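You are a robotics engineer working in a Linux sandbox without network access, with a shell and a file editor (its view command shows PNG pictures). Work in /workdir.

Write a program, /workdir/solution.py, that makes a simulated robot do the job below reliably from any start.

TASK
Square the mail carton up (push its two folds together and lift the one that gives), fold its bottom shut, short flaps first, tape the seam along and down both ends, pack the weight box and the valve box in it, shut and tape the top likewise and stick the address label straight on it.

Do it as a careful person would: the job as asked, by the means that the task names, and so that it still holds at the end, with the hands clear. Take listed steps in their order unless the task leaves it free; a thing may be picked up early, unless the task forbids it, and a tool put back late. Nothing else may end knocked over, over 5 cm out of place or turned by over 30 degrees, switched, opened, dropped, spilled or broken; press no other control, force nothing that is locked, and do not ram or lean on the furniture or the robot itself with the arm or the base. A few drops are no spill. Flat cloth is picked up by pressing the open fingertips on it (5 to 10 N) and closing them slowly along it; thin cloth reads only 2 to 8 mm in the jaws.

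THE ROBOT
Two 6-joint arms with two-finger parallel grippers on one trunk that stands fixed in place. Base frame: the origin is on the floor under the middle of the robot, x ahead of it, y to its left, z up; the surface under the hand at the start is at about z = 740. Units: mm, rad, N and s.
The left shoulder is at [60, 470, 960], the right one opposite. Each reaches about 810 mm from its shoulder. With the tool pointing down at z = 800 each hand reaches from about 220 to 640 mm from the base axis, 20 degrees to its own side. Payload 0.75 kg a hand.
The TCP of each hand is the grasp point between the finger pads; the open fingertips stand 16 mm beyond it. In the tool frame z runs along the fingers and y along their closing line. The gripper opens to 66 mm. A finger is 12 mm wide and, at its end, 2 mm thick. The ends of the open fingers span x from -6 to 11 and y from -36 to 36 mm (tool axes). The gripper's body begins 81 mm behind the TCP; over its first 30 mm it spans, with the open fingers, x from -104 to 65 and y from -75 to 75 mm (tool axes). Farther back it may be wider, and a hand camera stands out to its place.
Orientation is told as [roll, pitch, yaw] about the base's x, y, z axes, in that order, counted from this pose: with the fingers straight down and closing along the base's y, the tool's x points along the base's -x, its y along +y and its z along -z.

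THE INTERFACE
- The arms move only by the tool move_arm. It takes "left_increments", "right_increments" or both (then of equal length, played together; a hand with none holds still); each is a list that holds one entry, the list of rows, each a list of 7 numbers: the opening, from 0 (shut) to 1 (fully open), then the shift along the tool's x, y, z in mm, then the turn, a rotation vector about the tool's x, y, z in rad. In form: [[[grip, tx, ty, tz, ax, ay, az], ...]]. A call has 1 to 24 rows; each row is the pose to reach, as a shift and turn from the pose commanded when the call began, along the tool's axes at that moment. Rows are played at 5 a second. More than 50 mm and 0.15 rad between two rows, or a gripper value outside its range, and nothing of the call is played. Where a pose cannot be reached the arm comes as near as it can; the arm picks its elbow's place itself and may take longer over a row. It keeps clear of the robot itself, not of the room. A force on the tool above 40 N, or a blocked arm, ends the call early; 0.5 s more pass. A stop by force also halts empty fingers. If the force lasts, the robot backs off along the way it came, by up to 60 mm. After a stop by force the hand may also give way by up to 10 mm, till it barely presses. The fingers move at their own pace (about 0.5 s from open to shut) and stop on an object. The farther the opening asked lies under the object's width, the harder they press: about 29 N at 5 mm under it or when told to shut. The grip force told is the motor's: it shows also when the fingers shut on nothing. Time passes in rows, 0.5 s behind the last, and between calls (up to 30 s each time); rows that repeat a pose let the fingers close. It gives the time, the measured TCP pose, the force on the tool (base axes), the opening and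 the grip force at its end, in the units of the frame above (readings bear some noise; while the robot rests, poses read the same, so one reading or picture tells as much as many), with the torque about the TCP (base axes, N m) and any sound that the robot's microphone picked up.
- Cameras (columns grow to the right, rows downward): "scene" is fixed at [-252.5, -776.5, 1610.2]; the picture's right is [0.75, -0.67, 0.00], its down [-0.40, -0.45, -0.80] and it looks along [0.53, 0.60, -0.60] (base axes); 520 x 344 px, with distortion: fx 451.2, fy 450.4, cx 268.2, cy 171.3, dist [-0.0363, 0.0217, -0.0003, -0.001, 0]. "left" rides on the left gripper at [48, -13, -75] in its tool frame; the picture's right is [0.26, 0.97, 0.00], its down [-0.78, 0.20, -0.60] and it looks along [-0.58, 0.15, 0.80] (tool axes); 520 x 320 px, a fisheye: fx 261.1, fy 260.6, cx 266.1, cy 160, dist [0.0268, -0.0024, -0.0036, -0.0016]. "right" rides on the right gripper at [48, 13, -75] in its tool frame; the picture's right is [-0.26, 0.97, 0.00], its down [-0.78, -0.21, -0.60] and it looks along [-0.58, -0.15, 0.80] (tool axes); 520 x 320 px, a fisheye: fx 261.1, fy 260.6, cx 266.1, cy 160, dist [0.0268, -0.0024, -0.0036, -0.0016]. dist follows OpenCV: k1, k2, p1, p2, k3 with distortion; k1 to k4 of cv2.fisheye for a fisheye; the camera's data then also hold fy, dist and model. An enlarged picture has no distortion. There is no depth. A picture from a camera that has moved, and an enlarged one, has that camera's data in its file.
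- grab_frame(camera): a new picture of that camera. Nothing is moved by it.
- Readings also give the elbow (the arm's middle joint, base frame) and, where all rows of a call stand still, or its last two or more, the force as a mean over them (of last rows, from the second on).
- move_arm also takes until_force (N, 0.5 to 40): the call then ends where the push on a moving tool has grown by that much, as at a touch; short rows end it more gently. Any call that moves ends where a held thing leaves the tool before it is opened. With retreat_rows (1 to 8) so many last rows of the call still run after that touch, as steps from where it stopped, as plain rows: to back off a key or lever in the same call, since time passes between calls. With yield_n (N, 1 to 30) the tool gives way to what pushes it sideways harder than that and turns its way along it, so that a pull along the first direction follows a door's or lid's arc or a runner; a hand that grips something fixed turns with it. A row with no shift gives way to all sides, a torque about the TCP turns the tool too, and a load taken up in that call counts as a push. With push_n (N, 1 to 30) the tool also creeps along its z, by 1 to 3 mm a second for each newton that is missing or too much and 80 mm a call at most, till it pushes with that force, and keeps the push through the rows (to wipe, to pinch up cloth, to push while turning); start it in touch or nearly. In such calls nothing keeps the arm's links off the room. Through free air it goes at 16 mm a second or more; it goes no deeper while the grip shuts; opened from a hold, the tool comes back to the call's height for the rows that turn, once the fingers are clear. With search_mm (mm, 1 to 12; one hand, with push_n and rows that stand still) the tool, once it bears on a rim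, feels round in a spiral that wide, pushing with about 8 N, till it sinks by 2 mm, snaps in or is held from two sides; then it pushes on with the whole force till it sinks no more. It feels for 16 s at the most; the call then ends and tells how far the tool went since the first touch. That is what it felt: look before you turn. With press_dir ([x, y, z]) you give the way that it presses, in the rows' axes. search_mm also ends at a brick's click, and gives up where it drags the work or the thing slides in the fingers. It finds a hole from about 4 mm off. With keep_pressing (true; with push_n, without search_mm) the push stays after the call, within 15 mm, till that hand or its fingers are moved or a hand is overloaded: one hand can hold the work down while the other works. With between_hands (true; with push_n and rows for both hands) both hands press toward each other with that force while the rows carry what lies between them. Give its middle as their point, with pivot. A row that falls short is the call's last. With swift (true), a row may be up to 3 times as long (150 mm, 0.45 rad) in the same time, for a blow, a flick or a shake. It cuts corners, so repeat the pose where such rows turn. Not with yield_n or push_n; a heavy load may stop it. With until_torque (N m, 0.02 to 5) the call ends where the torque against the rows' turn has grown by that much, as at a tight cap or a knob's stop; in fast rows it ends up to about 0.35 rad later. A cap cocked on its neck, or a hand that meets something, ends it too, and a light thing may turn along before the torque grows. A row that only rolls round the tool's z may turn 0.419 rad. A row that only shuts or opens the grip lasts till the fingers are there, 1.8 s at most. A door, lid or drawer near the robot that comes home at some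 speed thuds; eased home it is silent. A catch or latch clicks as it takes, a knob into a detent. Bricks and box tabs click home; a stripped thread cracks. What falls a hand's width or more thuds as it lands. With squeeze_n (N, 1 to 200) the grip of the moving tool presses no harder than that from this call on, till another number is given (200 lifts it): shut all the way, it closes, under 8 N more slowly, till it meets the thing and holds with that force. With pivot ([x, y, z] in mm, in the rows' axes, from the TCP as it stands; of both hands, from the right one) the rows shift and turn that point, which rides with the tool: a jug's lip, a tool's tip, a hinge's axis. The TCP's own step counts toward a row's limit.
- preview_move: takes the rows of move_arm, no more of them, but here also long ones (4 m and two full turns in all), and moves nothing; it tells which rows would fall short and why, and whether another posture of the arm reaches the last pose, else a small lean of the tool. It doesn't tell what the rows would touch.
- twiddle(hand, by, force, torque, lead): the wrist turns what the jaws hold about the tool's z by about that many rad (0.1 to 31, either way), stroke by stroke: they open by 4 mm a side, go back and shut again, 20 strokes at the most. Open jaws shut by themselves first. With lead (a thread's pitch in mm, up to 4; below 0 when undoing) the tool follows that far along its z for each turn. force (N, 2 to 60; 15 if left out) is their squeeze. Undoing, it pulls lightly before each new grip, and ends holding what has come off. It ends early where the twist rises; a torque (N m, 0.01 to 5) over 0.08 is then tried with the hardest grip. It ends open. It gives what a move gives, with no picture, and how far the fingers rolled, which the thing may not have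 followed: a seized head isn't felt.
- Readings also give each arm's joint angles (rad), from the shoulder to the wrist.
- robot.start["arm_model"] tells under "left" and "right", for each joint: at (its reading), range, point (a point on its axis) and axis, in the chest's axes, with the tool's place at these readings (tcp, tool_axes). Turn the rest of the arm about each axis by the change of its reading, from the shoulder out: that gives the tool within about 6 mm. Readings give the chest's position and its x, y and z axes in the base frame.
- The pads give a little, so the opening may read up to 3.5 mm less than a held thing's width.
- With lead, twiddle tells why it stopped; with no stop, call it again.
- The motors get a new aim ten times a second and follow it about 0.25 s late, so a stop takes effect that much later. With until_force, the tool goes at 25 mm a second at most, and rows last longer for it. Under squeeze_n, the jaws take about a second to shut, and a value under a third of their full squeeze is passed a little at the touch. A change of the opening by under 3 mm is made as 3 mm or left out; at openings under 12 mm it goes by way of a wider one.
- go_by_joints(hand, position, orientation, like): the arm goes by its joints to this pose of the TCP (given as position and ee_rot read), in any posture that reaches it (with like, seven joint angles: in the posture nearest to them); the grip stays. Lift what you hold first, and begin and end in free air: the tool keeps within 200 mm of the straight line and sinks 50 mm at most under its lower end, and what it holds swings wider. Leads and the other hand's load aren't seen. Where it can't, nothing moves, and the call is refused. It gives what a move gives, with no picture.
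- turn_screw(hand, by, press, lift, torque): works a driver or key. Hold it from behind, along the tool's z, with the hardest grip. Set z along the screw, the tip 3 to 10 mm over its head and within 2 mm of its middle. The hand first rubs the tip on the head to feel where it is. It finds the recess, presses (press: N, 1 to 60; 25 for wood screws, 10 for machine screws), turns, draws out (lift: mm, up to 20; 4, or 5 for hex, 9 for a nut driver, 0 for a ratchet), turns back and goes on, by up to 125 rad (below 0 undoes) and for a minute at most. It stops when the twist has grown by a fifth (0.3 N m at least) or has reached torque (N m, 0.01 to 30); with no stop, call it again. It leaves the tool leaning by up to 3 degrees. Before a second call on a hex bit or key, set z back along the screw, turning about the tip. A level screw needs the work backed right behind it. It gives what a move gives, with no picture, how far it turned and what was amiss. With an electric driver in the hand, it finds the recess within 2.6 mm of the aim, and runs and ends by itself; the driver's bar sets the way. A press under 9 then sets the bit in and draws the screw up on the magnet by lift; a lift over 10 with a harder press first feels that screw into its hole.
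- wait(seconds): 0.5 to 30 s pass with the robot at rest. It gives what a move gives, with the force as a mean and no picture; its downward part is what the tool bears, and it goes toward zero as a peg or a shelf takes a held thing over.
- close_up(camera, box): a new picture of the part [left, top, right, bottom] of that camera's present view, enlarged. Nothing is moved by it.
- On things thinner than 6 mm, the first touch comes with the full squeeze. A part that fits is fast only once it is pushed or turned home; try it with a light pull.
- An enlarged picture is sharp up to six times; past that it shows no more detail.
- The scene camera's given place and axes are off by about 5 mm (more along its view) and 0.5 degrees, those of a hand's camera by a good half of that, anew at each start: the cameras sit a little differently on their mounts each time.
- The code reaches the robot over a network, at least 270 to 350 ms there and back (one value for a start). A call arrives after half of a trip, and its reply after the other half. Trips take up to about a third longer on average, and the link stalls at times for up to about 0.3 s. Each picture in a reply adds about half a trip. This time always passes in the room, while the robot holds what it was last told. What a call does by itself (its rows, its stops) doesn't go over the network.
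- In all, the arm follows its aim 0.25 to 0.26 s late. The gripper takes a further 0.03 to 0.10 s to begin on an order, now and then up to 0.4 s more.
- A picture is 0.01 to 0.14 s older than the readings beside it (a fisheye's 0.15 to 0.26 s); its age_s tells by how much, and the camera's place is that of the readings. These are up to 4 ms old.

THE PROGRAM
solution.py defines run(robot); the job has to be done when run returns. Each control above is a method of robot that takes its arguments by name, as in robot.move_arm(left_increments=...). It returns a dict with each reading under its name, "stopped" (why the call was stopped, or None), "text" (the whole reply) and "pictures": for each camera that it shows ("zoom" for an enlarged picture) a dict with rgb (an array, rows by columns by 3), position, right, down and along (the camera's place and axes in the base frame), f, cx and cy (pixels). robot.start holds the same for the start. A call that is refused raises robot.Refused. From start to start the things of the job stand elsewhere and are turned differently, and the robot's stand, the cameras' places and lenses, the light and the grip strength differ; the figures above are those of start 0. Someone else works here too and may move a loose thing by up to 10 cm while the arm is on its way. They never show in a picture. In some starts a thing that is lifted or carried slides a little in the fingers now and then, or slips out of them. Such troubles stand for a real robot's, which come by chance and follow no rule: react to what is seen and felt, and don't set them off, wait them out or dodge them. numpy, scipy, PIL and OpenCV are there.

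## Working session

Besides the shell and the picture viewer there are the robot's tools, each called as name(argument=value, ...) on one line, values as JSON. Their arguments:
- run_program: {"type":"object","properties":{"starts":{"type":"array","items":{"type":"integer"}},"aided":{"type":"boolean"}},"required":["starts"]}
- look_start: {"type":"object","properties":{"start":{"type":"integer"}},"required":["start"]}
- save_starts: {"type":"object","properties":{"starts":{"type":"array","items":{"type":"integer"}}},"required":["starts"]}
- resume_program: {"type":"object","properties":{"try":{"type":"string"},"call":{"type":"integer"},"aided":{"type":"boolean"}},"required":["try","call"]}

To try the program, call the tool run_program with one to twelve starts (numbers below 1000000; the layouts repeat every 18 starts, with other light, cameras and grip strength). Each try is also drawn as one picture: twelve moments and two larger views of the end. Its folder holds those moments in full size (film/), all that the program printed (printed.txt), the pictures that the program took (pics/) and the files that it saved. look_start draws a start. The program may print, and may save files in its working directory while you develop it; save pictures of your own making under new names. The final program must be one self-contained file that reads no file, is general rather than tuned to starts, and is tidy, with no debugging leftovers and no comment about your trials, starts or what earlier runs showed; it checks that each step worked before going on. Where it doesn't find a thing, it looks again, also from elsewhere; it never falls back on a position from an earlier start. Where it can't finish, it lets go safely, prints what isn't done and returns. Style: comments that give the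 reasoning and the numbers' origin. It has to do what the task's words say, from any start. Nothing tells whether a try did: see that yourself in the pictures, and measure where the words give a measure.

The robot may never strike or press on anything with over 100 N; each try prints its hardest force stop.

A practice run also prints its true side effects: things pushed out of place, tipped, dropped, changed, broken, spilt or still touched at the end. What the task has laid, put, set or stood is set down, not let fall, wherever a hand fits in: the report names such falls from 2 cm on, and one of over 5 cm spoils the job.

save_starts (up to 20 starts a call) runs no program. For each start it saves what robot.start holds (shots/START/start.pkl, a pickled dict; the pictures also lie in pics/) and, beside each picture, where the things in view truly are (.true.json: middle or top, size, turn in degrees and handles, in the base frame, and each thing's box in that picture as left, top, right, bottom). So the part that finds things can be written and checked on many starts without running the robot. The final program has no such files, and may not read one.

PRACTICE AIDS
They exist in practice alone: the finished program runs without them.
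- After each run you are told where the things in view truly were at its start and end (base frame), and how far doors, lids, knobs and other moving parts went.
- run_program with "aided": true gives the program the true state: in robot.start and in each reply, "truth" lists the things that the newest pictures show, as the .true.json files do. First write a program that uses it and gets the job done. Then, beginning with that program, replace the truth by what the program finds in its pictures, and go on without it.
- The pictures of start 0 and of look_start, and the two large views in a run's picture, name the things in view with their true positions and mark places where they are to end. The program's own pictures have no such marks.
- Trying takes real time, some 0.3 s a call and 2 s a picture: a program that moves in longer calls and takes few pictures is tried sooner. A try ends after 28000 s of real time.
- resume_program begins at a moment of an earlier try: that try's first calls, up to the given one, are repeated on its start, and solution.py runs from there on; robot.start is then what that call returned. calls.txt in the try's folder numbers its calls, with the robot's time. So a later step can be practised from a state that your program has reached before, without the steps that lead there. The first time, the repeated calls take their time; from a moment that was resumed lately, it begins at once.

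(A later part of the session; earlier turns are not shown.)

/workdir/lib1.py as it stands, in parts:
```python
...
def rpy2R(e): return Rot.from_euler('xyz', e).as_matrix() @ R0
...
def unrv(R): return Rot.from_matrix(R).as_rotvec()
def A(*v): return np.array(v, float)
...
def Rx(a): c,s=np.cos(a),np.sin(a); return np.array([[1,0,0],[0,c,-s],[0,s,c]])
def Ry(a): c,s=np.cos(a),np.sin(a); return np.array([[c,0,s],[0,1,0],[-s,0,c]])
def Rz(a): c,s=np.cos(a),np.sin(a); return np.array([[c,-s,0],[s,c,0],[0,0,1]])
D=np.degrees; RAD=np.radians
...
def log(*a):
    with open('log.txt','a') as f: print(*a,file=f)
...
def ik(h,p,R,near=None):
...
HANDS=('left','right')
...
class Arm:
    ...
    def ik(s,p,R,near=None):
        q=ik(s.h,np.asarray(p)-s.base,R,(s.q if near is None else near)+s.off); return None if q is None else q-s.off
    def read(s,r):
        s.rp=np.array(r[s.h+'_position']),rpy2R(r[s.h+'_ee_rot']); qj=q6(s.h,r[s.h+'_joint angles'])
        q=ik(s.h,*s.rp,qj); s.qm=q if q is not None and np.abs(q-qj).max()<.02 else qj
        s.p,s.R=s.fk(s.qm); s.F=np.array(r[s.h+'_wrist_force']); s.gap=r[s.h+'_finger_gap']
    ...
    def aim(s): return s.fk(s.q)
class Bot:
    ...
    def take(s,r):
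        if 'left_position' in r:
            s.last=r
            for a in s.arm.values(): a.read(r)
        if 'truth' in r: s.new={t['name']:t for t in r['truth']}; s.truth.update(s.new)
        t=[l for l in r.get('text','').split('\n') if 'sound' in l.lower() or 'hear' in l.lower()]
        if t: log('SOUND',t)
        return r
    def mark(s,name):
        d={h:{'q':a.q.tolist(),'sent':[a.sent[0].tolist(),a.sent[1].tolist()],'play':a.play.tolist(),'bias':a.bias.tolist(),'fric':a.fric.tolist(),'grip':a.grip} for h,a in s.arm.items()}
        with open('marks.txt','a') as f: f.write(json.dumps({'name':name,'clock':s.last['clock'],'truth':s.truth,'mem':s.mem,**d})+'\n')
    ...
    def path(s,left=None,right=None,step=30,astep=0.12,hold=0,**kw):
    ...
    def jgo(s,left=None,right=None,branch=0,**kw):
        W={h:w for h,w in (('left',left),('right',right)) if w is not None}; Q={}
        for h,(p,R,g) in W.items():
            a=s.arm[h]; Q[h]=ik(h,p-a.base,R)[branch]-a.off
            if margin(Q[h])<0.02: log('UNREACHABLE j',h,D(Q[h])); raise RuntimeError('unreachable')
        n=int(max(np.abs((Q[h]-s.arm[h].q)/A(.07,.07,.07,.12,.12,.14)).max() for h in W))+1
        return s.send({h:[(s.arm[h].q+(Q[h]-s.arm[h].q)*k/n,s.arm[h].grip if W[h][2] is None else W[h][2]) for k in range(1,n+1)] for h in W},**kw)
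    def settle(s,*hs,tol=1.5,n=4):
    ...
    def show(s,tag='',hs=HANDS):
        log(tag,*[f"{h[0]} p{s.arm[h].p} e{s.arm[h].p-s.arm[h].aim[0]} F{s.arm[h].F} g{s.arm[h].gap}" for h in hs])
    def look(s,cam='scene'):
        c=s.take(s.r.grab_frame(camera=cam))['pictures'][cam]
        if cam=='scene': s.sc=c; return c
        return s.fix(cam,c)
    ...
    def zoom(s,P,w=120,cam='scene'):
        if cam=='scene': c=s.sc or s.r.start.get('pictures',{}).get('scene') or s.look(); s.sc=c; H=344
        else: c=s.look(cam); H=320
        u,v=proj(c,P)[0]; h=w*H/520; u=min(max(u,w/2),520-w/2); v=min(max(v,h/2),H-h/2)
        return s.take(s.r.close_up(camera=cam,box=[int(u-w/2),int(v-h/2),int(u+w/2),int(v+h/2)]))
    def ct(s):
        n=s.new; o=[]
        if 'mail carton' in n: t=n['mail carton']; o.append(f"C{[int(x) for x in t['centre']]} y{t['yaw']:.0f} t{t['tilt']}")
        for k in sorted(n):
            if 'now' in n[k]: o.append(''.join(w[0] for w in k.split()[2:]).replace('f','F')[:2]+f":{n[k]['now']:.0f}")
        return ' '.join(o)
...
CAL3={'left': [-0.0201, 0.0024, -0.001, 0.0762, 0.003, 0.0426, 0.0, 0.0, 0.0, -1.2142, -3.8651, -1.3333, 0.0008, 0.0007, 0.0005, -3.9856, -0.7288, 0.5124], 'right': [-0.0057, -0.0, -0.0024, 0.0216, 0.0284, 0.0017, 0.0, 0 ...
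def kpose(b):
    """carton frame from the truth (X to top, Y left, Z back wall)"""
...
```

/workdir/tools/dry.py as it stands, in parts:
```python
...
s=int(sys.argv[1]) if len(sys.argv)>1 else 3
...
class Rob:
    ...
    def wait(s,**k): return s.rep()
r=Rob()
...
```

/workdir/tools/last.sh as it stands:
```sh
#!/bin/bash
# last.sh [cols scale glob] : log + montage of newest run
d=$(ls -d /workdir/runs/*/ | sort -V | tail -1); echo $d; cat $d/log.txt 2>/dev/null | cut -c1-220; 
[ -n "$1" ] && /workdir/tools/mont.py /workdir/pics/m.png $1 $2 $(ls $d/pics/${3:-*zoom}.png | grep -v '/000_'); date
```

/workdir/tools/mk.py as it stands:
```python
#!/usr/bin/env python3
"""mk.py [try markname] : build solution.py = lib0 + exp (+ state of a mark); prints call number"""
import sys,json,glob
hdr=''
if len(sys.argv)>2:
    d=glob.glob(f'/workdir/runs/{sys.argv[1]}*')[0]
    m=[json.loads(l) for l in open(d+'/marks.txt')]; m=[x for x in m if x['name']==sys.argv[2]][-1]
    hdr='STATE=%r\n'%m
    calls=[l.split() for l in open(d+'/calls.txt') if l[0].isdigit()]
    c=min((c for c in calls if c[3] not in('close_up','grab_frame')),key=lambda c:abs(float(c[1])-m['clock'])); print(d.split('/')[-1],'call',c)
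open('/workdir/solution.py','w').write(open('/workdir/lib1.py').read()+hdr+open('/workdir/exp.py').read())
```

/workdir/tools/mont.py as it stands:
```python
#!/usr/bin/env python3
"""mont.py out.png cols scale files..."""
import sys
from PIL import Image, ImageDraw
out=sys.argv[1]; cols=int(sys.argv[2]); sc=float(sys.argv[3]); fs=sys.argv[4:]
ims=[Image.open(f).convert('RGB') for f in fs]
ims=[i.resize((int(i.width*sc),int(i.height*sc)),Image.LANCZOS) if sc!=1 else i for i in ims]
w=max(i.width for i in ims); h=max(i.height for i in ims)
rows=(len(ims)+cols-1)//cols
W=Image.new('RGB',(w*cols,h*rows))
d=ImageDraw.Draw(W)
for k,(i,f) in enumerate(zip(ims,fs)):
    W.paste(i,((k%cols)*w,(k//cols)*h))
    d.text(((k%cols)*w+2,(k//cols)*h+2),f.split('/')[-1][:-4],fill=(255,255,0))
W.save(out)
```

View /workdir/pics/m.png

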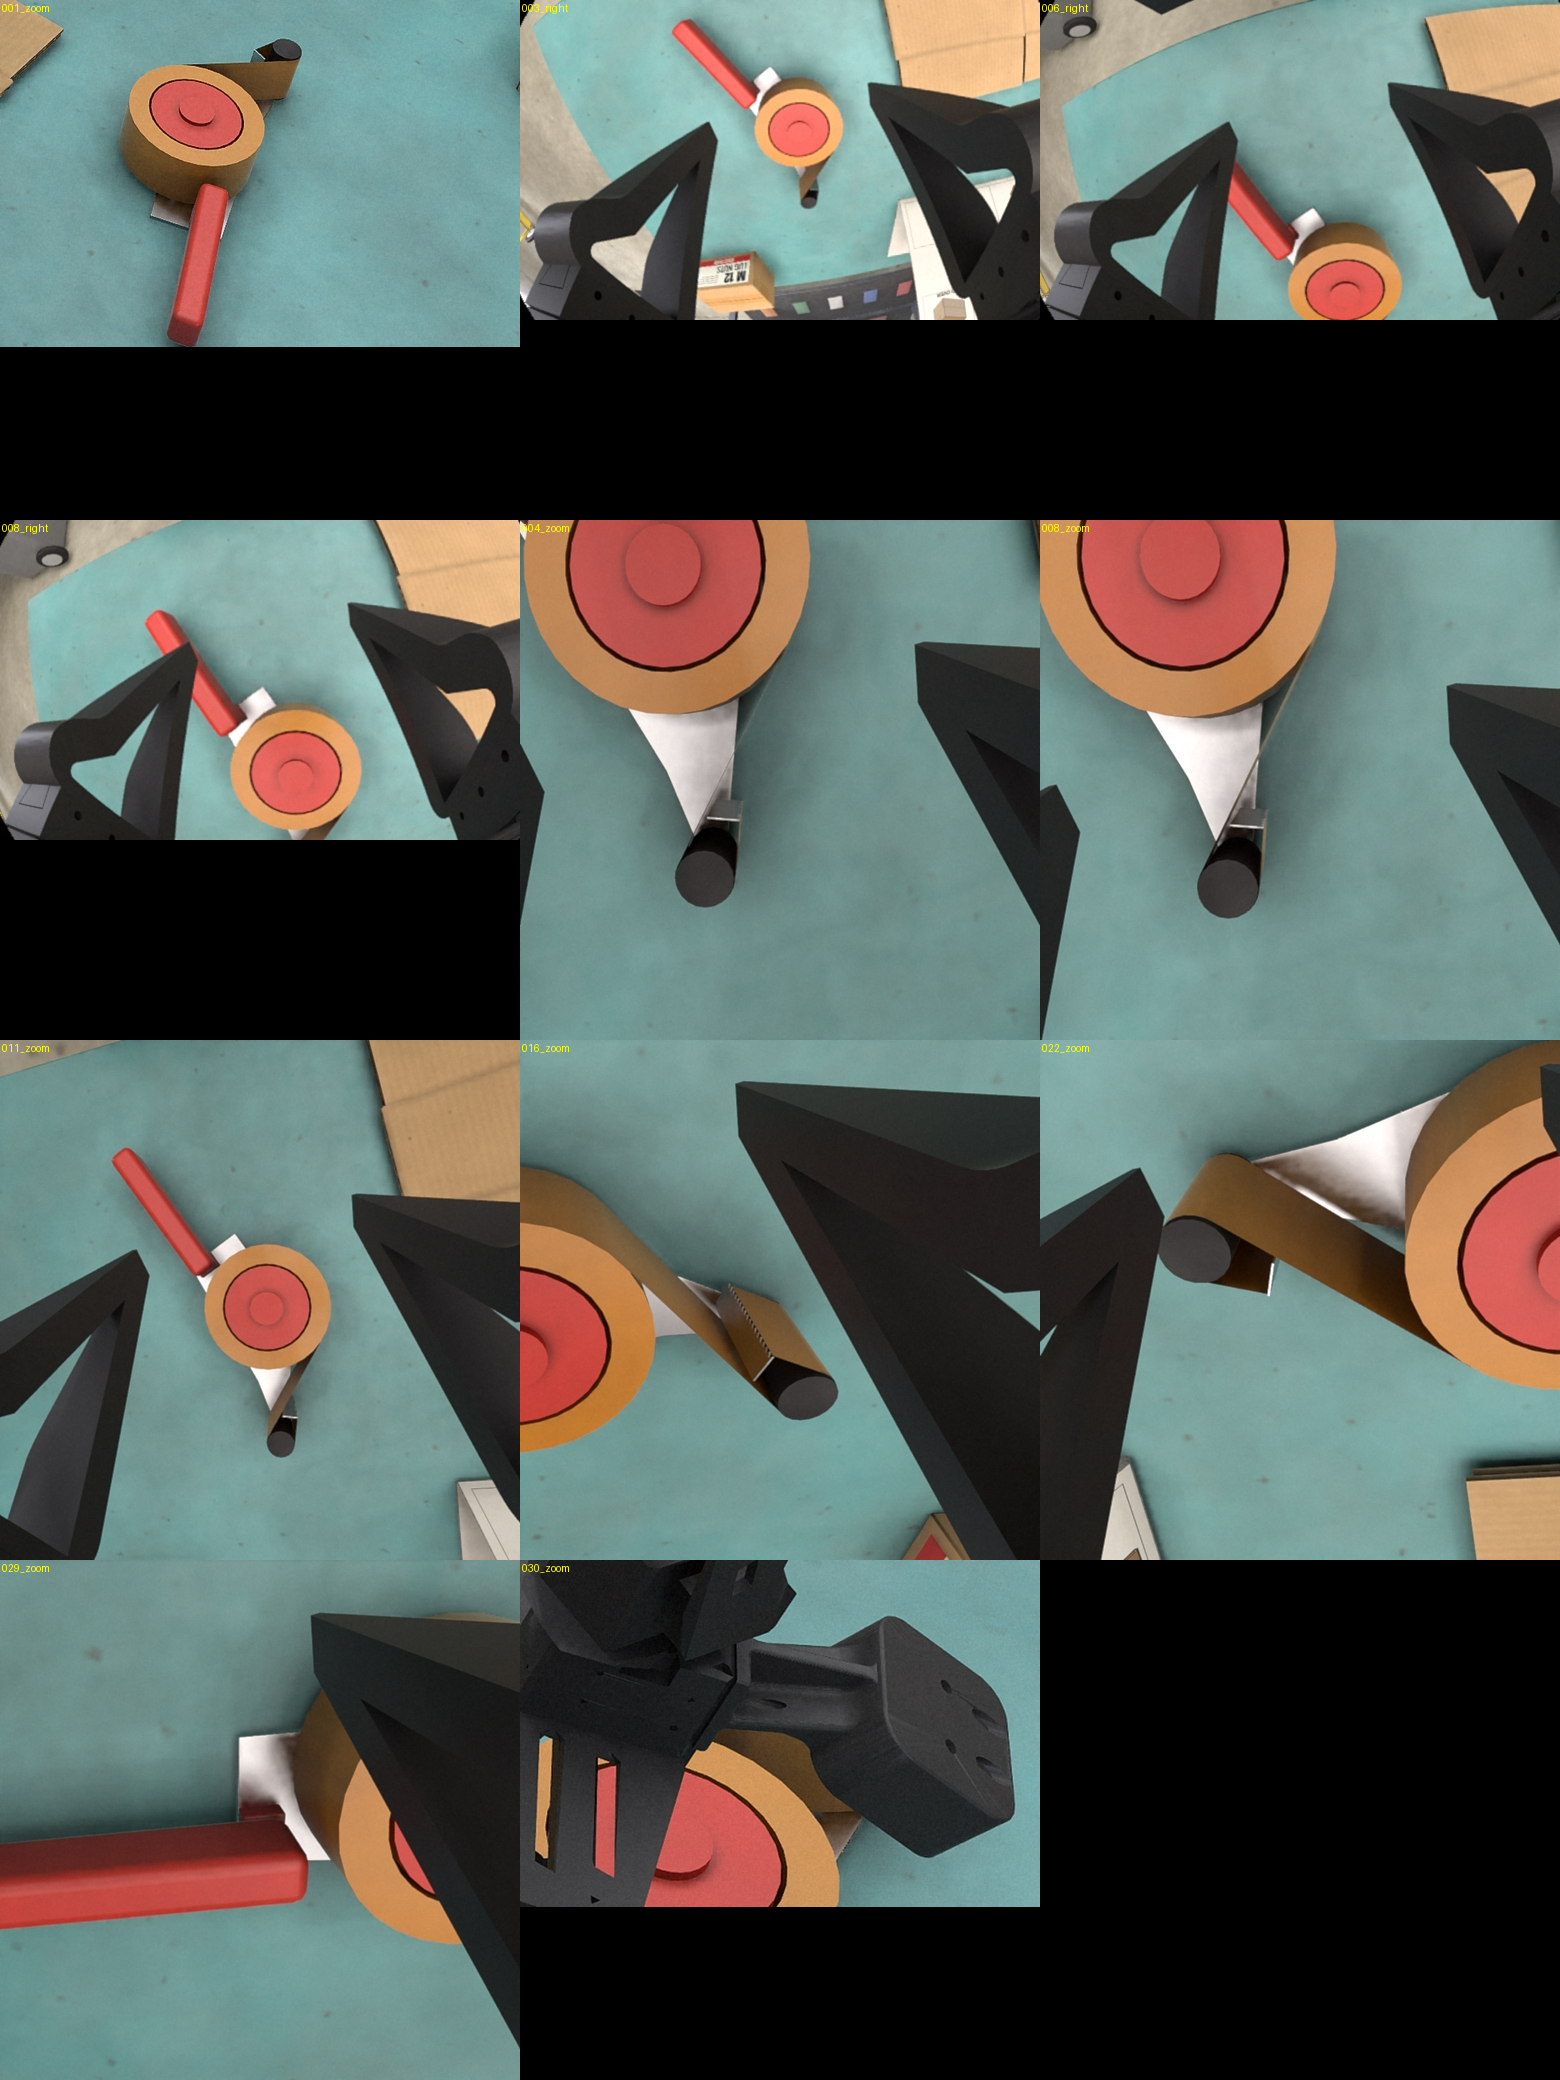

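```bash
cd /workdir && cat > tools/hand.py <<'E'
import numpy as np, itertools
def boxes(h,g):
    w=33*g; s=-13 if h=='left' else 13; B=[]
    for sg in (1,-1):
        for z0,z1,x,t in ((16,-15,7,10),(-15,-50,14,24),(-50,-81,20,38)):
            B.append(('finger',[-x,min(sg*w,sg*(w+t)),z1],[x,max(sg*w,sg*(w+t)),z0]))
    B+=[('rail',[-25,-75,-111],[25,75,-81]),('housing',[-104,-22,-135],[-25,22,-85]),('cam',[25,s-9,-100],[62,s+9,-66]),('body',[-32,-32,-230],[32,32,-111])]
    return [(n,np.array(a,float),np.array(b,float)) for n,a,b in B]
def pts(a,b,d=10):
    ax=[np.linspace(a[i],b[i],max(2,int((b[i]-a[i])/d)+1)) for i in range(3)]
    P=np.array(list(itertools.product(*ax))); m=((P==a)|(P==b)).sum(1)>=1; return P[m]
def sd(P,a,b):
    d=np.maximum(a-P,P-b); return np.linalg.norm(np.maximum(d,0),axis=1)+np.minimum(d.max(1),0)
_c={}
def cloud(h,g):
    k=(h,round(g,1))
    if k not in _c: _c[k]=[(n,pts(a,b)) for n,a,b in boxes(h,k[1])]
    return _c[k]
def gap(l,r):
    """l,r=(p,R,g) -> (distance, names)"""
    best=(1e9,)
    for n,P in cloud('left',l[2]):
        Q=(l[0]+P@l[1].T-r[0])@r[1]
        for m,a,b in boxes('right',r[2]): best=min(best,(round(sd(Q,a,b).min()),n,m))
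    return best
E
cat > exp.py <<'E'
def run(robot):
    b=Bot(robot,CAL3); b.look(); K,RK=kpose(b); R2=Ry(np.pi/2); S=Rz(unrv(RK@R2.T)[2])
    def st(tag):
        K,RK=kpose(b); log(tag,'K',K,D(unrv(RK@R2.T)),b.ct()[22:])
    def cat(*L): return {h:sum((l[h] for l in L),[]) for h in HANDS}
    b.path(**{h:[(b.arm[h].aim[0]+A(0,s*30,70),None,None)] for h,s in (('left',1),('right',-1))}); st('free'); b.zoom(K+A(0,0,50),200)
    def lf(phi,r,Y=0,off=0,up=0):
        o={}; phi=RAD(phi); t=3.5+off
        u=85-r*np.sin(phi)+t*np.cos(phi); z=51+r*np.cos(phi)+t*np.sin(phi)+up
        R=S@Rx(-.5)@rpy2R([0,0,-np.pi/2]); o['left']=[(K+S@A(-u-35,Y,z)-R@A(0,0,16),R,1)]
        R=S@Rx(.8)@rpy2R([0,0,0]); o['right']=[(K+S@A(u+6*np.cos(phi),-Y,z)-R@A(0,0,16),R,0)]
        return o
    w=lf(0,65,0,20,60); b.jgo(**{h:w[h][0] for h in w})
    b.path(**lf(0,65,0,15)); b.settle(); st('ready'); b.mark('lf0')
    for phi,Y in ((0,0),(8,0),(16,0),(25,0),(45,0),(60,15),(75,35),(90,60)):
        ok=b.path(**lf(phi,62,Y),step=6); st(phi); b.show()
        if phi in (16,45,90) or not ok: b.zoom(K+A(0,0,50),200)
        if not ok: break
    b.mark('lf90')
E
tools/mk.py 028 sf && tools/dry.py && cat > t.py <<'E'
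import sys; sys.path[:0]=['/workdir','/workdir/tools']
from lib1 import *; from hand import gap
K=A(405,-131,876); S=np.eye(3)
def lf(phi,r,Y=0,off=0,up=0):
        o={}; phi=RAD(phi); t=3.5+off
        u=85-r*np.sin(phi)+t*np.cos(phi); z=51+r*np.cos(phi)+t*np.sin(phi)+up
        R=S@Rx(-.5)@rpy2R([0,0,-np.pi/2]); o['left']=[(K+S@A(-u-35,Y,z)-R@A(0,0,16),R,1)]
        R=S@Rx(.8)@rpy2R([0,0,0]); o['right']=[(K+S@A(u+6*np.cos(phi),-Y,z)-R@A(0,0,16),R,0)]
        return o
for phi,Y in ((0,0),(8,0),(16,0),(25,0),(45,0),(60,15),(75,35),(90,60)):
    w=lf(phi,62,Y); print(phi,gap(w['left'][0],w['right'][0]),[ (lambda s:None if s is None else D(s[0]))(ik(h,*w[h][0][:2])) for h in HANDS])
E
python3 t.py
```

```text
028_start3 call ['113', '200.5', 's', 'move_arm']
dry ok: 21 calls 23 s
0 (103, 'finger', 'cam') [array([-66. ,  42.5,  40.2, -11.9,  71.1,  25.2]), array([22.7, 25.6, 77. , 46.9, 65. ,  6.8])]
8 (89, 'finger', 'cam') [array([-65.2,  43.9,  37.6, -12.2,  72.4,  25.8]), array([23.1, 24. , 79.6, 47.2, 64.1,  6.3])]
16 (77, 'finger', 'cam') [array([-64.4,  45.4,  35.1, -12.5,  73.6,  26.4]), array([23.6, 22.5, 82.2, 47.6, 63. ,  5.6])]
25 (66, 'finger', 'cam') [array([-63.5,  47.2,  32.4, -12.8,  74.7,  27.1]), array([24.1, 21. , 85.2, 48.1, 61.7,  4.8])]
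45 (50, 'finger', 'finger') [array([-61.8,  50.7,  27.9, -13.5,  76.1,  28.5]), array([25.1, 18.4, 91.4, 49.6, 58.5,  2.3])]
60 (51, 'finger', 'finger') [array([-60.1,  45.9,  39.2, -14.7,  70.1,  31.8]), array([23.9, 16.3, 97.2, 51.4, 57. , -1.8])]
75 (63, 'housing', 'rail') [array([-58.4,  41.2,  50.7, -16.2,  64. ,  35.6]), array([ 21.8,  14.8, 102.5,  53.3,  56.2,  -6.9])]
90 (102, 'housing', 'rail') [array([-56.7,  36.5,  62.2, -18.1,  58.1,  39.7]), array([ 18.6,  14.2, 107. ,  54.9,  56.2, -12.6])]
```

```bash
cd /workdir && tail -5 runs/028_start3/calls.txt; cut -c1-60 runs/028_start3/marks.txt
```

```text
110 196.2 s move_arm
111 197.5 s move_arm
112 197.9 s close_up
113 200.5 s move_arm
114 200.8 s close_up
{"name": "up", "clock": 178.5, "truth": {"mail carton": {"na
{"name": "sf135", "clock": 197.5, "truth": {"mail carton": {
{"name": "sf", "clock": 200.5, "truth": {"mail carton": {"na
```

resume_program(try="028_start3", call=113, aided=true)

```text
start 3: the program ran to its end; ended at 221 s after 16 calls; force stops 1, the hardest at 40 N; side effects: mo carton back bottom is still touched; mo carton front bottom is still touched; picture: runs/029_start3/film.png
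truly, at the start (base frame, mm): mail carton middle [390.0, -115.0, 742.0], turned -90.0 degrees; weight box middle [420.0, 183.0, 758.0], turned -107.0 degrees; mail carton inside top [345.0, -115.0, 828.0], turned -90.0 degrees; valve box middle [277.0, 147.0, 760.0], turned 64.0 degrees; address label middle [515.0, 130.0, 815.0], turned -90.0 degrees; mail carton left bottom flap middle [300.0, -80.0, 749.0], turned to 0.0 degrees (shut 90.0, open 0.0); label feeder middle [541.0, 130.0, 777.0], turned -90.0 degrees; mail carton front bottom flap middle [296.0, -115.0, 742.0], turned to 0.0 degrees (shut 90.0, open 0.0); mail carton left wall middle [390.0, -80.0, 749.0], turned to 2.0 degrees (shut 90.0, open 0.0); mail carton back bottom flap middle [296.0, -285.0, 752.0], turned to 0.0 degrees (shut 90.0, open 0.0); mail carton left top flap middle [480.0, -80.0, 749.0], turned to 0.0 degrees (shut 90.0, open 0.0); mail carton back wall middle [390.0, -285.0, 752.0], turned to 178.0 degrees (shut 90.0, open 0.0); mail carton front top flap middle [484.0, -115.0, 742.0], turned to 0.0 degrees (shut 90.0, open 0.0); mail carton back top flap middle [484.0, -285.0, 752.0], turned to 0.0 degrees (shut 90.0, open 0.0)
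truly, at the end (base frame, mm): mail carton middle [312.0, -138.0, 876.0], turned -99.0 degrees; weight box middle [420.0, 183.0, 758.0], turned -107.0 degrees; mail carton inside top [397.0, -152.0, 922.0], turned -99.0 degrees; valve box middle [277.0, 147.0, 760.0], turned 64.0 degrees; address label middle [515.0, 130.0, 815.0], turned -90.0 degrees; mail carton back bottom flap middle [476.0, -164.0, 972.0], turned to 7.6 degrees (shut 90.0, open 0.0); mail carton front bottom flap middle [316.0, -139.0, 970.0], turned to 7.6 degrees (shut 90.0, open 0.0); mail carton back wall middle [483.0, -165.0, 879.0], turned to 90.0 degrees (shut 90.0, open 0.0); mail carton right bottom flap middle [384.0, -231.0, 937.0], turned to 72.8 degrees (shut 90.0, open 0.0); mail carton left bottom flap middle [410.0, -72.0, 937.0], turned to 72.8 degrees (shut 90.0, open 0.0); mail carton right wall middle [378.0, -272.0, 878.0], turned to 90.0 degrees (shut 90.0, open 0.0); mail carton left wall middle [417.0, -31.0, 878.0], turned to 90.0 degrees (shut 90.0, open 0.0); mail carton back top flap middle [485.0, -166.0, 785.0], turned to -0.6 degrees (shut 90.0, open 0.0); mail carton front top flap middle [316.0, -139.0, 783.0], turned to 3.9 degrees (shut 90.0, open 0.0); mail carton right top flap middle [379.0, -272.0, 788.0], turned to -0.0 degrees (shut 90.0, open 0.0); mail carton left top flap middle [418.0, -32.0, 788.0], turned to 0.0 degrees (shut 90.0, open 0.0)
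truly, parts that move: mail carton left bottom flap turns from 90 (shut) to 0 (open) degrees: 0 at the start, 0 to 135.7 on the way, 72.8 at the end; mail carton front bottom flap turns from 90 (shut) to 0 (open) degrees: 0 at the start, 0 to 8.3 on the way, 7.6 at the end; mail carton left wall turns from 90 (shut) to 0 (open) degrees: 2 at the start, 2 to 91.3 on the way, 90 at the end; mail carton back bottom flap turns from 90 (shut) to 0 (open) degrees: 0 at the start, 0 to 8.3 on the way, 7.6 at the end; mail carton left top flap turns from 90 (shut) to 0 (open) degrees: 0 at the start, 0 to 0 on the way, 0 at the end; mail carton back wall turns from 90 (shut) to 0 (open) degrees: 178 at the start, 88.7 to 178 on the way, 90 at the end; mail carton front top flap turns from 90 (shut) to 0 (open) degrees: 0 at the start, -0.4 to 4.6 on the way, 3.9 at the end; mail carton back top flap turns from 90 (shut) to 0 (open) degrees: 0 at the start, -0.6 to 0.6 on the way, -0.6 at the end
```

```bash
cd /workdir && tools/last.sh 2 1
```

```text
/workdir/runs/029_start3/
free K [ 405.  -131.5  876.3] [ 0.  -0.  -1.8]  t90 bb:0 bt:-0 bw:90 Fb:0 Ft:1 lb:72 lt:0 lw:90 rb:73 rt:-0 rw:90
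ready K [ 404.  -131.5  876.3] [ 0.  -0.  -1.5]  t90 bb:1 bt:-0 bw:91 Fb:0 Ft:1 lb:72 lt:0 lw:89 rb:73 rt:-0 rw:89
0 K [ 403.2 -133.   876.3] [ 0.  -0.  -2.4]  t90 bb:8 bt:-0 bw:90 Fb:6 Ft:1 lb:72 lt:0 lw:90 rb:73 rt:-0 rw:90
 l p[ 276.1 -120.7 1004.1] e[-5.7 -0.8  0.8] F[-9.6 15.4 -2. ] g65.8 r p[ 501.6 -148.1 1003.8] e[ 2.5 -2.1  3.3] F[13.6  3.3  1.9] g0.0
8 K [ 402.  -135.5  876.3] [ 0.  -0.  -3.4]  t90 bb:8 bt:-0 bw:90 Fb:8 Ft:2 lb:72 lt:0 lw:90 rb:73 rt:-0 rw:90
 l p[ 277.5 -122.7 1004.7] e[-13.   -2.4   1.5] F[-13.3  18.2  -1.6] g65.1 r p[ 497.2 -151.  1005.8] e[ 6.8 -5.3  5.4] F[18.2  1.7  2.6] g0.0
16 K [ 399.5 -138.8  876.3] [ 0.  -0.  -4.5]  t90 bb:8 bt:-0 bw:90 Fb:8 Ft:3 lb:72 lt:0 lw:90 rb:73 rt:-0 rw:90
 l p[ 276.3 -125.2 1005.4] e[-22.7  -4.7   3.5] F[-18.3  21.3  -1.1] g64.0 r p[ 493.8 -155.9 1005.9] e[ 12.2 -10.5   6.9] F[22.4 -0.2  4.7] g0.0
25 K [ 397.3 -143.   876.3] [-0.  0. -6.]  t90 bb:8 bt:-0 bw:90 Fb:8 Ft:5 lb:73 lt:0 lw:90 rb:73 rt:-0 rw:90
 l p[ 275.4 -128.3 1006.1] e[-32.9  -7.6   7. ] F[-22.5  23.7   1.7] g63.3 r p[ 490.2 -162.1 1006.5] e[ 18.2 -17.   10.3] F[27.5 -3.   8.3] g0.0
STOPPED 220.2 stopped in row 4 (left hand): the force on the tool passed its limit at 40 N (the readings are from after the stop); the commanded pose is now the measured one
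45 K [ 397.5 -151.8  877.6] [-0.1 -0.8 -9.2]  t89 bb:8 bt:-1 bw:90 Fb:8 Ft:4 lb:73 lt:0 lw:90 rb:73 rt:-0 rw:90
 l p[ 272.1 -135.1 1005.7] e[0. 0. 0.] F[  5.4 -13.8   8.5] g65.5 r p[ 486.9 -174.8 1010. ] e[0. 0. 0.] F[-7.5 -5.3 -1.5] g0.0
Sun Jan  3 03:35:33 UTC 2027
```

View /workdir/pics/m.png

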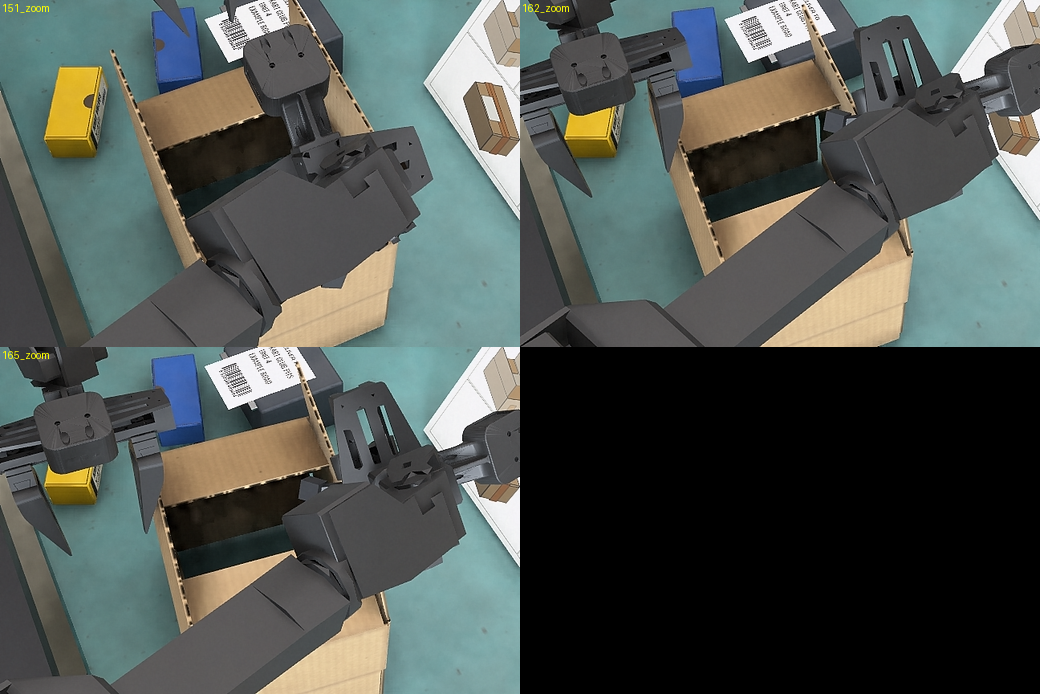

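```bash
cd /workdir
cat > exp.py <<'E'
def run(robot):
    b=Bot(robot,CAL3); b.look(); K,RK=kpose(b); R2=Ry(np.pi/2); S=Rz(unrv(RK@R2.T)[2])
    def st(tag):
        K,RK=kpose(b); log(tag,b.last['clock'],'K',K,D(unrv(RK@R2.T)),b.ct()[22:])
    def cat(*L): return {h:sum((l[h] for l in L),[]) for h in HANDS}
    def sf(phi,r,lean,off=0):
        o={}; phi=RAD(phi)
        for h,s in (('left',1),('right',-1)):
            R=S@Rx(-s*lean)@rpy2R([0,0,-s*np.pi/2]); t=3.5+off
            o[h]=[(K+S@A(0,s*(120-r*np.sin(phi)+t*np.cos(phi)),47+r*np.cos(phi)+t*np.sin(phi))-R@A(0,0,16),R,.6)]
        return o
    back=lambda: b.path(**cat(sf(110,50,.36),sf(90,50,.45),sf(55,50,.55)),step=10)
    down=lambda: b.path(**cat(sf(90,50,.45),sf(110,50,.4),sf(135,50,.3)),step=10)
    b.take(robot.wait(seconds=10)); st('held'); back(); st('back')
    b.take(robot.wait(seconds=10)); st('rest')
    for i in range(3):
        down(); st('down'); back(); st('back')
    down()
    for phi in (142,150,158):
        ok=b.path(**sf(phi,55,.22),step=5); st(phi); b.show()
        if not ok: break
    b.zoom(K+A(0,0,50),200)
    back(); st('back')
E
tools/mk.py 028 sf135 && tools/dry.py
```

```text
028_start3 call ['111', '197.5', 's', 'move_arm']
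dry ok: 17 calls 27 s
```

resume_program(try="028_start3", call=111, aided=true)

```text
start 3: the program ran to its end; ended at 247 s after 16 calls; force stops 0; side effects: none; picture: runs/030_start3/film.png
truly, at the start (base frame, mm): mail carton middle [390.0, -115.0, 742.0], turned -90.0 degrees; weight box middle [420.0, 183.0, 758.0], turned -107.0 degrees; mail carton inside top [345.0, -115.0, 828.0], turned -90.0 degrees; valve box middle [277.0, 147.0, 760.0], turned 64.0 degrees; address label middle [515.0, 130.0, 815.0], turned -90.0 degrees; mail carton left bottom flap middle [300.0, -80.0, 749.0], turned to 0.0 degrees (shut 90.0, open 0.0); label feeder middle [541.0, 130.0, 777.0], turned -90.0 degrees; mail carton front bottom flap middle [296.0, -115.0, 742.0], turned to 0.0 degrees (shut 90.0, open 0.0); mail carton left wall middle [390.0, -80.0, 749.0], turned to 2.0 degrees (shut 90.0, open 0.0); mail carton back bottom flap middle [296.0, -285.0, 752.0], turned to 0.0 degrees (shut 90.0, open 0.0); mail carton left top flap middle [480.0, -80.0, 749.0], turned to 0.0 degrees (shut 90.0, open 0.0); mail carton back wall middle [390.0, -285.0, 752.0], turned to 178.0 degrees (shut 90.0, open 0.0); mail carton front top flap middle [484.0, -115.0, 742.0], turned to 0.0 degrees (shut 90.0, open 0.0); mail carton back top flap middle [484.0, -285.0, 752.0], turned to 0.0 degrees (shut 90.0, open 0.0)
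truly, at the end (base frame, mm): mail carton middle [318.0, -129.0, 876.0], turned -92.0 degrees; weight box middle [420.0, 183.0, 758.0], turned -107.0 degrees; mail carton inside top [405.0, -132.0, 921.0], turned -92.0 degrees; valve box middle [277.0, 147.0, 760.0], turned 64.0 degrees; address label middle [515.0, 130.0, 815.0], turned -90.0 degrees; mail carton left bottom flap middle [407.0, -53.0, 923.0], turned to 89.7 degrees (shut 90.0, open 0.0); mail carton right bottom flap middle [403.0, -211.0, 922.0], turned to 91.5 degrees (shut 90.0, open 0.0); mail carton right wall middle [401.0, -254.0, 876.0], turned to 89.6 degrees (shut 90.0, open 0.0); mail carton left wall middle [408.0, -10.0, 876.0], turned to 89.6 degrees (shut 90.0, open 0.0); mail carton front bottom flap middle [318.0, -129.0, 970.0], turned to 0.1 degrees (shut 90.0, open 0.0); mail carton back bottom flap middle [491.0, -135.0, 970.0], turned to 0.0 degrees (shut 90.0, open 0.0); mail carton back wall middle [491.0, -135.0, 876.0], turned to 90.4 degrees (shut 90.0, open 0.0); mail carton right top flap middle [401.0, -254.0, 787.0], turned to -0.0 degrees (shut 90.0, open 0.0); mail carton left top flap middle [408.0, -10.0, 787.0], turned to 0.0 degrees (shut 90.0, open 0.0); mail carton front top flap middle [318.0, -129.0, 783.0], turned to 0.6 degrees (shut 90.0, open 0.0); mail carton back top flap middle [491.0, -135.0, 783.0], turned to -0.0 degrees (shut 90.0, open 0.0)
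truly, parts that move: mail carton left bottom flap turns from 90 (shut) to 0 (open) degrees: 0 at the start, 0 to 154.5 on the way, 89.7 at the end; mail carton front bottom flap turns from 90 (shut) to 0 (open) degrees: 0 at the start, 0 to 0.1 on the way, 0.1 at the end; mail carton left wall turns from 90 (shut) to 0 (open) degrees: 2 at the start, 2 to 91.3 on the way, 89.6 at the end; mail carton back bottom flap turns from 90 (shut) to 0 (open) degrees: 0 at the start, 0 to 0 on the way, 0 at the end; mail carton left top flap turns from 90 (shut) to 0 (open) degrees: 0 at the start, 0 to 0 on the way, 0 at the end; mail carton back wall turns from 90 (shut) to 0 (open) degrees: 178 at the start, 88.7 to 178 on the way, 90.4 at the end; mail carton front top flap turns from 90 (shut) to 0 (open) degrees: 0 at the start, -0.4 to 0.8 on the way, 0.6 at the end; mail carton back top flap turns from 90 (shut) to 0 (open) degrees: 0 at the start, -0.4 to 0.6 on the way, -0 at the end
```

```bash
cd /workdir && tools/last.sh
```

```text
/workdir/runs/030_start3/
held 208.9 K [ 404.5 -131.5  876.3] [ 0.  -0.  -1.7]  t90 bb:0 bt:-0 bw:90 Fb:0 Ft:1 lb:136 lt:0 lw:90 rb:136 rt:-0 rw:90
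back 211.4 K [ 404.5 -131.5  876.3] [ 0.  -0.  -1.7]  t90 bb:0 bt:-0 bw:90 Fb:0 Ft:1 lb:82 lt:0 lw:90 rb:82 rt:-0 rw:90
rest 222.2 K [ 404.5 -131.5  876.3] [ 0.  -0.  -1.7]  t90 bb:0 bt:-0 bw:90 Fb:0 Ft:1 lb:82 lt:0 lw:90 rb:82 rt:-0 rw:90
down 224.7 K [ 404.5 -131.2  876.3] [ 0.  -0.  -1.6]  t90 bb:0 bt:-0 bw:90 Fb:0 Ft:1 lb:131 lt:0 lw:90 rb:138 rt:-0 rw:90
back 227.2 K [ 404.5 -131.5  876.3] [ 0.  -0.  -1.7]  t90 bb:0 bt:-0 bw:90 Fb:0 Ft:1 lb:82 lt:0 lw:90 rb:83 rt:-0 rw:90
down 229.7 K [ 404.8 -131.   876.3] [ 0.  -0.  -1.8]  t90 bb:0 bt:-0 bw:90 Fb:0 Ft:1 lb:130 lt:0 lw:90 rb:138 rt:-0 rw:90
back 232.2 K [ 404.8 -131.   876.3] [ 0.  -0.  -1.8]  t90 bb:0 bt:-0 bw:90 Fb:0 Ft:1 lb:82 lt:0 lw:90 rb:83 rt:-0 rw:90
down 234.7 K [ 405.  -131.   876.3] [ 0.  -0.  -1.9]  t90 bb:0 bt:-0 bw:90 Fb:0 Ft:1 lb:131 lt:0 lw:90 rb:138 rt:-0 rw:90
back 237.2 K [ 405.1 -131.   876.3] [ 0.  -0.  -1.9]  t90 bb:0 bt:-0 bw:90 Fb:0 Ft:1 lb:82 lt:0 lw:90 rb:84 rt:-0 rw:90
142 241.0 K [ 405.1 -131.   876.3] [ 0.  -0.  -1.9]  t90 bb:0 bt:-0 bw:90 Fb:0 Ft:1 lb:139 lt:0 lw:90 rb:145 rt:-0 rw:90
 l p[405.3 -49.1 902.5] e[-1.7 -4.4  4.8] F[-10.4  14.1  -1.3] g39.9 r p[ 399.6 -215.2  900.6] e[-2.4  3.2  2.8] F[-6.9 -4.1  0.4] g39.9
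150 242.3 K [ 405.1 -131.   876.3] [ 0.  -0.  -1.9]  t90 bb:0 bt:-0 bw:90 Fb:0 Ft:1 lb:146 lt:0 lw:90 rb:152 rt:-0 rw:90
 l p[405.1 -43.4 900.9] e[-2.1 -4.8  7.8] F[ 11.9 -18.5   3.1] g39.9 r p[ 398.3 -219.6  894.4] e[-3.6  4.8  1.3] F[7.1 7.  1.7] g39.9
158 243.6 K [ 404.8 -132.   876.3] [ 0.  -0.  -1.7]  t90 bb:0 bt:-0 bw:90 Fb:0 Ft:1 lb:154 lt:0 lw:90 rb:156 rt:-0 rw:90
 l p[403.9 -38.5 895.5] e[-3.4 -6.6  6.3] F[ 12.7 -18.4   1.9] g39.9 r p[ 398.8 -224.7  895.9] e[-2.9  6.4  6.6] F[7.  9.4 0. ] g39.9
back 247.2 K [ 404.5 -132.   876.3] [ 0.  -0.  -1.8]  t90 bb:0 bt:-0 bw:90 Fb:0 Ft:1 lb:90 lt:0 lw:90 rb:92 rt:-0 rw:90
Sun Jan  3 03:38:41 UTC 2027
```

```bash
cd /workdir
cat > exp.py <<'E'
def run(robot):
    b=Bot(robot,CAL3); b.look(); K,RK=kpose(b); R2=Ry(np.pi/2); S=Rz(unrv(RK@R2.T)[2])
    def st(tag):
        K,RK=kpose(b); log(tag,b.last['clock'],'K',K,D(unrv(RK@R2.T)),b.ct()[22:])
    def sf(s,phi,r,lean,x=0,g=.6,up=0):
        phi=RAD(phi); R=S@Rx(-s*lean)@rpy2R([0,0,-s*np.pi/2]); t=3.5
        return (K+S@A(x,s*(120-r*np.sin(phi)+t*np.cos(phi)),47+r*np.cos(phi)+t*np.sin(phi)+up)-R@A(0,0,16),R,g)
    b.path(left=[sf(1,145,55,.25),sf(1,157,55,.22)],right=[sf(-1,110,50,.2),sf(-1,93,45,0,25,0)],step=6,hold=10); st('over')
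    b.path(left=[sf(1,135,50,.3),sf(1,100,50,.35),sf(1,80,50,.4),sf(1,80,50,.45,g=1,up=105)]); st('left free')
    def lf(s,phi,r,Y,off=0,up=0,dx=0):
        phi=RAD(phi); t=3.5+off
        u=85-r*np.sin(phi)+t*np.cos(phi); z=51+r*np.cos(phi)+t*np.sin(phi)+up
        if s>0: R=S@Rx(-.55)@rpy2R([0,0,-np.pi/2]); return (K+S@A(-u-35+dx,Y,z)-R@A(0,0,16),R,1)
        R=S@Rx(.4)@rpy2R([0,0,0]); return (K+S@A(u+6*np.cos(phi),Y,z)-R@A(0,0,16),R,0)
    b.path(left=[lf(1,0,65,60,20,50),lf(1,0,65,60,15)]); b.settle('left'); st('ready')
    for phi in (0,15,30,45,60,75,90):
        ok=b.path(left=[lf(1,phi,62,60)],step=6); st(phi)
        if not ok: return
    b.path(left=[lf(1,90,62,60,up=-5)]); st('pressed'); b.show(); b.zoom(K+A(0,0,50),200); b.mark('front')
    b.path(right=[sf(-1,93,45,0,25,0,up=125)]); b.jgo(right=lf(-1,0,65,-70,20,55)); b.path(right=[lf(-1,0,65,-70,15)]); b.settle('right'); st('ready')
    for phi in (0,15,30,45,60,75,90):
        ok=b.path(right=[lf(-1,phi,62,-70)],step=6); st(phi)
        if not ok: return
    b.path(right=[lf(-1,90,62,-70,up=-5)]); st('pressed'); b.show()
    b.path(left=[lf(1,90,62,60,up=1),lf(1,90,62,50,up=1,dx=58),lf(1,90,62,50,up=-7,dx=58)],step=8); st('straddle'); b.show(); b.zoom(K+A(0,0,50),200)
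    b.path(right=[lf(-1,90,62,-100,up=80)]); st('right off'); b.show(); b.zoom(K+A(0,0,50),200); b.mark('shut')
E
tools/mk.py 028 sf135 && tools/dry.py
```

```text
028_start3 call ['111', '197.5', 's', 'move_arm']
over 4.7 K [ 404.5 -131.5  876.3] [ 0.  -0.  -1.7]  t90 bb:0 bt:-0 bw:90 Fb:0 Ft:1 lb:136 lt:0 lw:90 rb:135 rt:-0 rw:90
UNREACHABLE left [ 406.8  -53.4 1028.7] [ -0.  -25.1 -91.7] None [-50.1  52.3  20.1 -19.9  88.4  35.7]
UNREACHABLE left [ 406.8  -53.4 1028.7] [ -0.  -25.1 -91.7] None [-50.1  52.3  20.1 -19.9  88.4  35.7]
  File "/workdir/solution.py", line 227, in run
    b.path(left=[sf(1,135,50,.3),sf(1,100,50,.35),sf(1,80,50,.4),sf(1,80,50,.45,g=1,up=105)]); st('left free')
    ~~~~~~^^^^^^^^^^^^^^^^^^^^^^^^^^^^^^^^^^^^^^^^^^^^^^^^^^^^^^^^^^^^^^^^^^^^^^^^^^^^^^^^^^^
  File "/workdir/solution.py", line 155, in path
    log('UNREACHABLE',h,pp,D(R2rpy(RR)),None if q2 is None else D(q2),D(q[h])); raise RuntimeError('unreachable')
                                                                                ^^^^^^^^^^^^^^^^^^^^^^^^^^^^^^^^^
RuntimeError: unreachable
```

```bash
cd /workdir && python3 - <<'E'
s=open('exp.py').read()
s=s.replace("sf(1,80,50,.45,g=1,up=105)","sf(1,80,50,.75,g=1,up=95)").replace("def lf(s,phi,r,Y,off=0,up=0,dx=0):","def lf(s,phi,r,Y,off=0,up=0,dx=0,lean=.55):").replace("Rx(-.55)","Rx(-lean)").replace("lf(1,0,65,60,20,50)","lf(1,0,65,60,20,40,lean=.75)")
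open('exp.py','w').write(s)
E
tools/mk.py 028 sf135 && tools/dry.py
```

```text
028_start3 call ['111', '197.5', 's', 'move_arm']
dry ok: 37 calls 54 s
```

resume_program(try="028_start3", call=111, aided=true)

```text
start 3: the program ran to its end; ended at 252 s after 34 calls; force stops 1, the hardest at 40 N; side effects: mo carton right bottom is still touched; mo carton front bottom is still touched; picture: runs/031_start3/film.png
truly, at the start (base frame, mm): mail carton middle [390.0, -115.0, 742.0], turned -90.0 degrees; weight box middle [420.0, 183.0, 758.0], turned -107.0 degrees; mail carton inside top [345.0, -115.0, 828.0], turned -90.0 degrees; valve box middle [277.0, 147.0, 760.0], turned 64.0 degrees; address label middle [515.0, 130.0, 815.0], turned -90.0 degrees; mail carton left bottom flap middle [300.0, -80.0, 749.0], turned to 0.0 degrees (shut 90.0, open 0.0); label feeder middle [541.0, 130.0, 777.0], turned -90.0 degrees; mail carton front bottom flap middle [296.0, -115.0, 742.0], turned to 0.0 degrees (shut 90.0, open 0.0); mail carton left wall middle [390.0, -80.0, 749.0], turned to 2.0 degrees (shut 90.0, open 0.0); mail carton back bottom flap middle [296.0, -285.0, 752.0], turned to 0.0 degrees (shut 90.0, open 0.0); mail carton left top flap middle [480.0, -80.0, 749.0], turned to 0.0 degrees (shut 90.0, open 0.0); mail carton back wall middle [390.0, -285.0, 752.0], turned to 178.0 degrees (shut 90.0, open 0.0); mail carton front top flap middle [484.0, -115.0, 742.0], turned to 0.0 degrees (shut 90.0, open 0.0); mail carton back top flap middle [484.0, -285.0, 752.0], turned to 0.0 degrees (shut 90.0, open 0.0)
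truly, at the end (base frame, mm): mail carton middle [360.0, -79.0, 876.0], turned -67.0 degrees; weight box middle [420.0, 183.0, 758.0], turned -107.0 degrees; mail carton inside top [440.0, -45.0, 921.0], turned -67.0 degrees; valve box middle [277.0, 147.0, 760.0], turned 64.0 degrees; mail carton front bottom flap middle [369.0, -75.0, 969.0], turned to 13.0 degrees (shut 90.0, open 0.0); mail carton right bottom flap middle [473.0, -121.0, 936.0], turned to 72.6 degrees (shut 90.0, open 0.0); mail carton left bottom flap middle [409.0, 25.0, 927.0], turned to 85.5 degrees (shut 90.0, open 0.0); mail carton right wall middle [488.0, -159.0, 876.0], turned to 88.4 degrees (shut 90.0, open 0.0); mail carton back bottom flap middle [521.0, -15.0, 970.0], turned to 0.0 degrees (shut 90.0, open 0.0); mail carton back wall middle [521.0, -15.0, 876.0], turned to 91.6 degrees (shut 90.0, open 0.0); mail carton left wall middle [393.0, 65.0, 876.0], turned to 88.4 degrees (shut 90.0, open 0.0); mail carton front top flap middle [359.0, -79.0, 783.0], turned to -0.8 degrees (shut 90.0, open 0.0); mail carton right top flap middle [488.0, -159.0, 786.0], turned to 0.0 degrees (shut 90.0, open 0.0); mail carton back top flap middle [519.0, -16.0, 783.0], turned to 3.9 degrees (shut 90.0, open 0.0); mail carton left top flap middle [393.0, 65.0, 786.0], turned to -0.1 degrees (shut 90.0, open 0.0); label feeder middle [541.0, 130.0, 777.0], turned -90.0 degrees
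truly, parts that move: mail carton left bottom flap turns from 90 (shut) to 0 (open) degrees: 0 at the start, 0 to 146.3 on the way, 85.5 at the end; mail carton front bottom flap turns from 90 (shut) to 0 (open) degrees: 0 at the start, -1.5 to 13 on the way, 13 at the end; mail carton left wall turns from 90 (shut) to 0 (open) degrees: 2 at the start, 2 to 90 on the way, 88.4 at the end; mail carton back bottom flap turns from 90 (shut) to 0 (open) degrees: 0 at the start, 0 to 0 on the way, 0 at the end; mail carton left top flap turns from 90 (shut) to 0 (open) degrees: 0 at the start, -0.1 to 0 on the way, -0.1 at the end; mail carton back wall turns from 90 (shut) to 0 (open) degrees: 178 at the start, 90 to 178 on the way, 91.6 at the end; mail carton front top flap turns from 90 (shut) to 0 (open) degrees: 0 at the start, -0.8 to 0.8 on the way, -0.8 at the end; mail carton back top flap turns from 90 (shut) to 0 (open) degrees: 0 at the start, -0.4 to 3.9 on the way, 3.9 at the end
```

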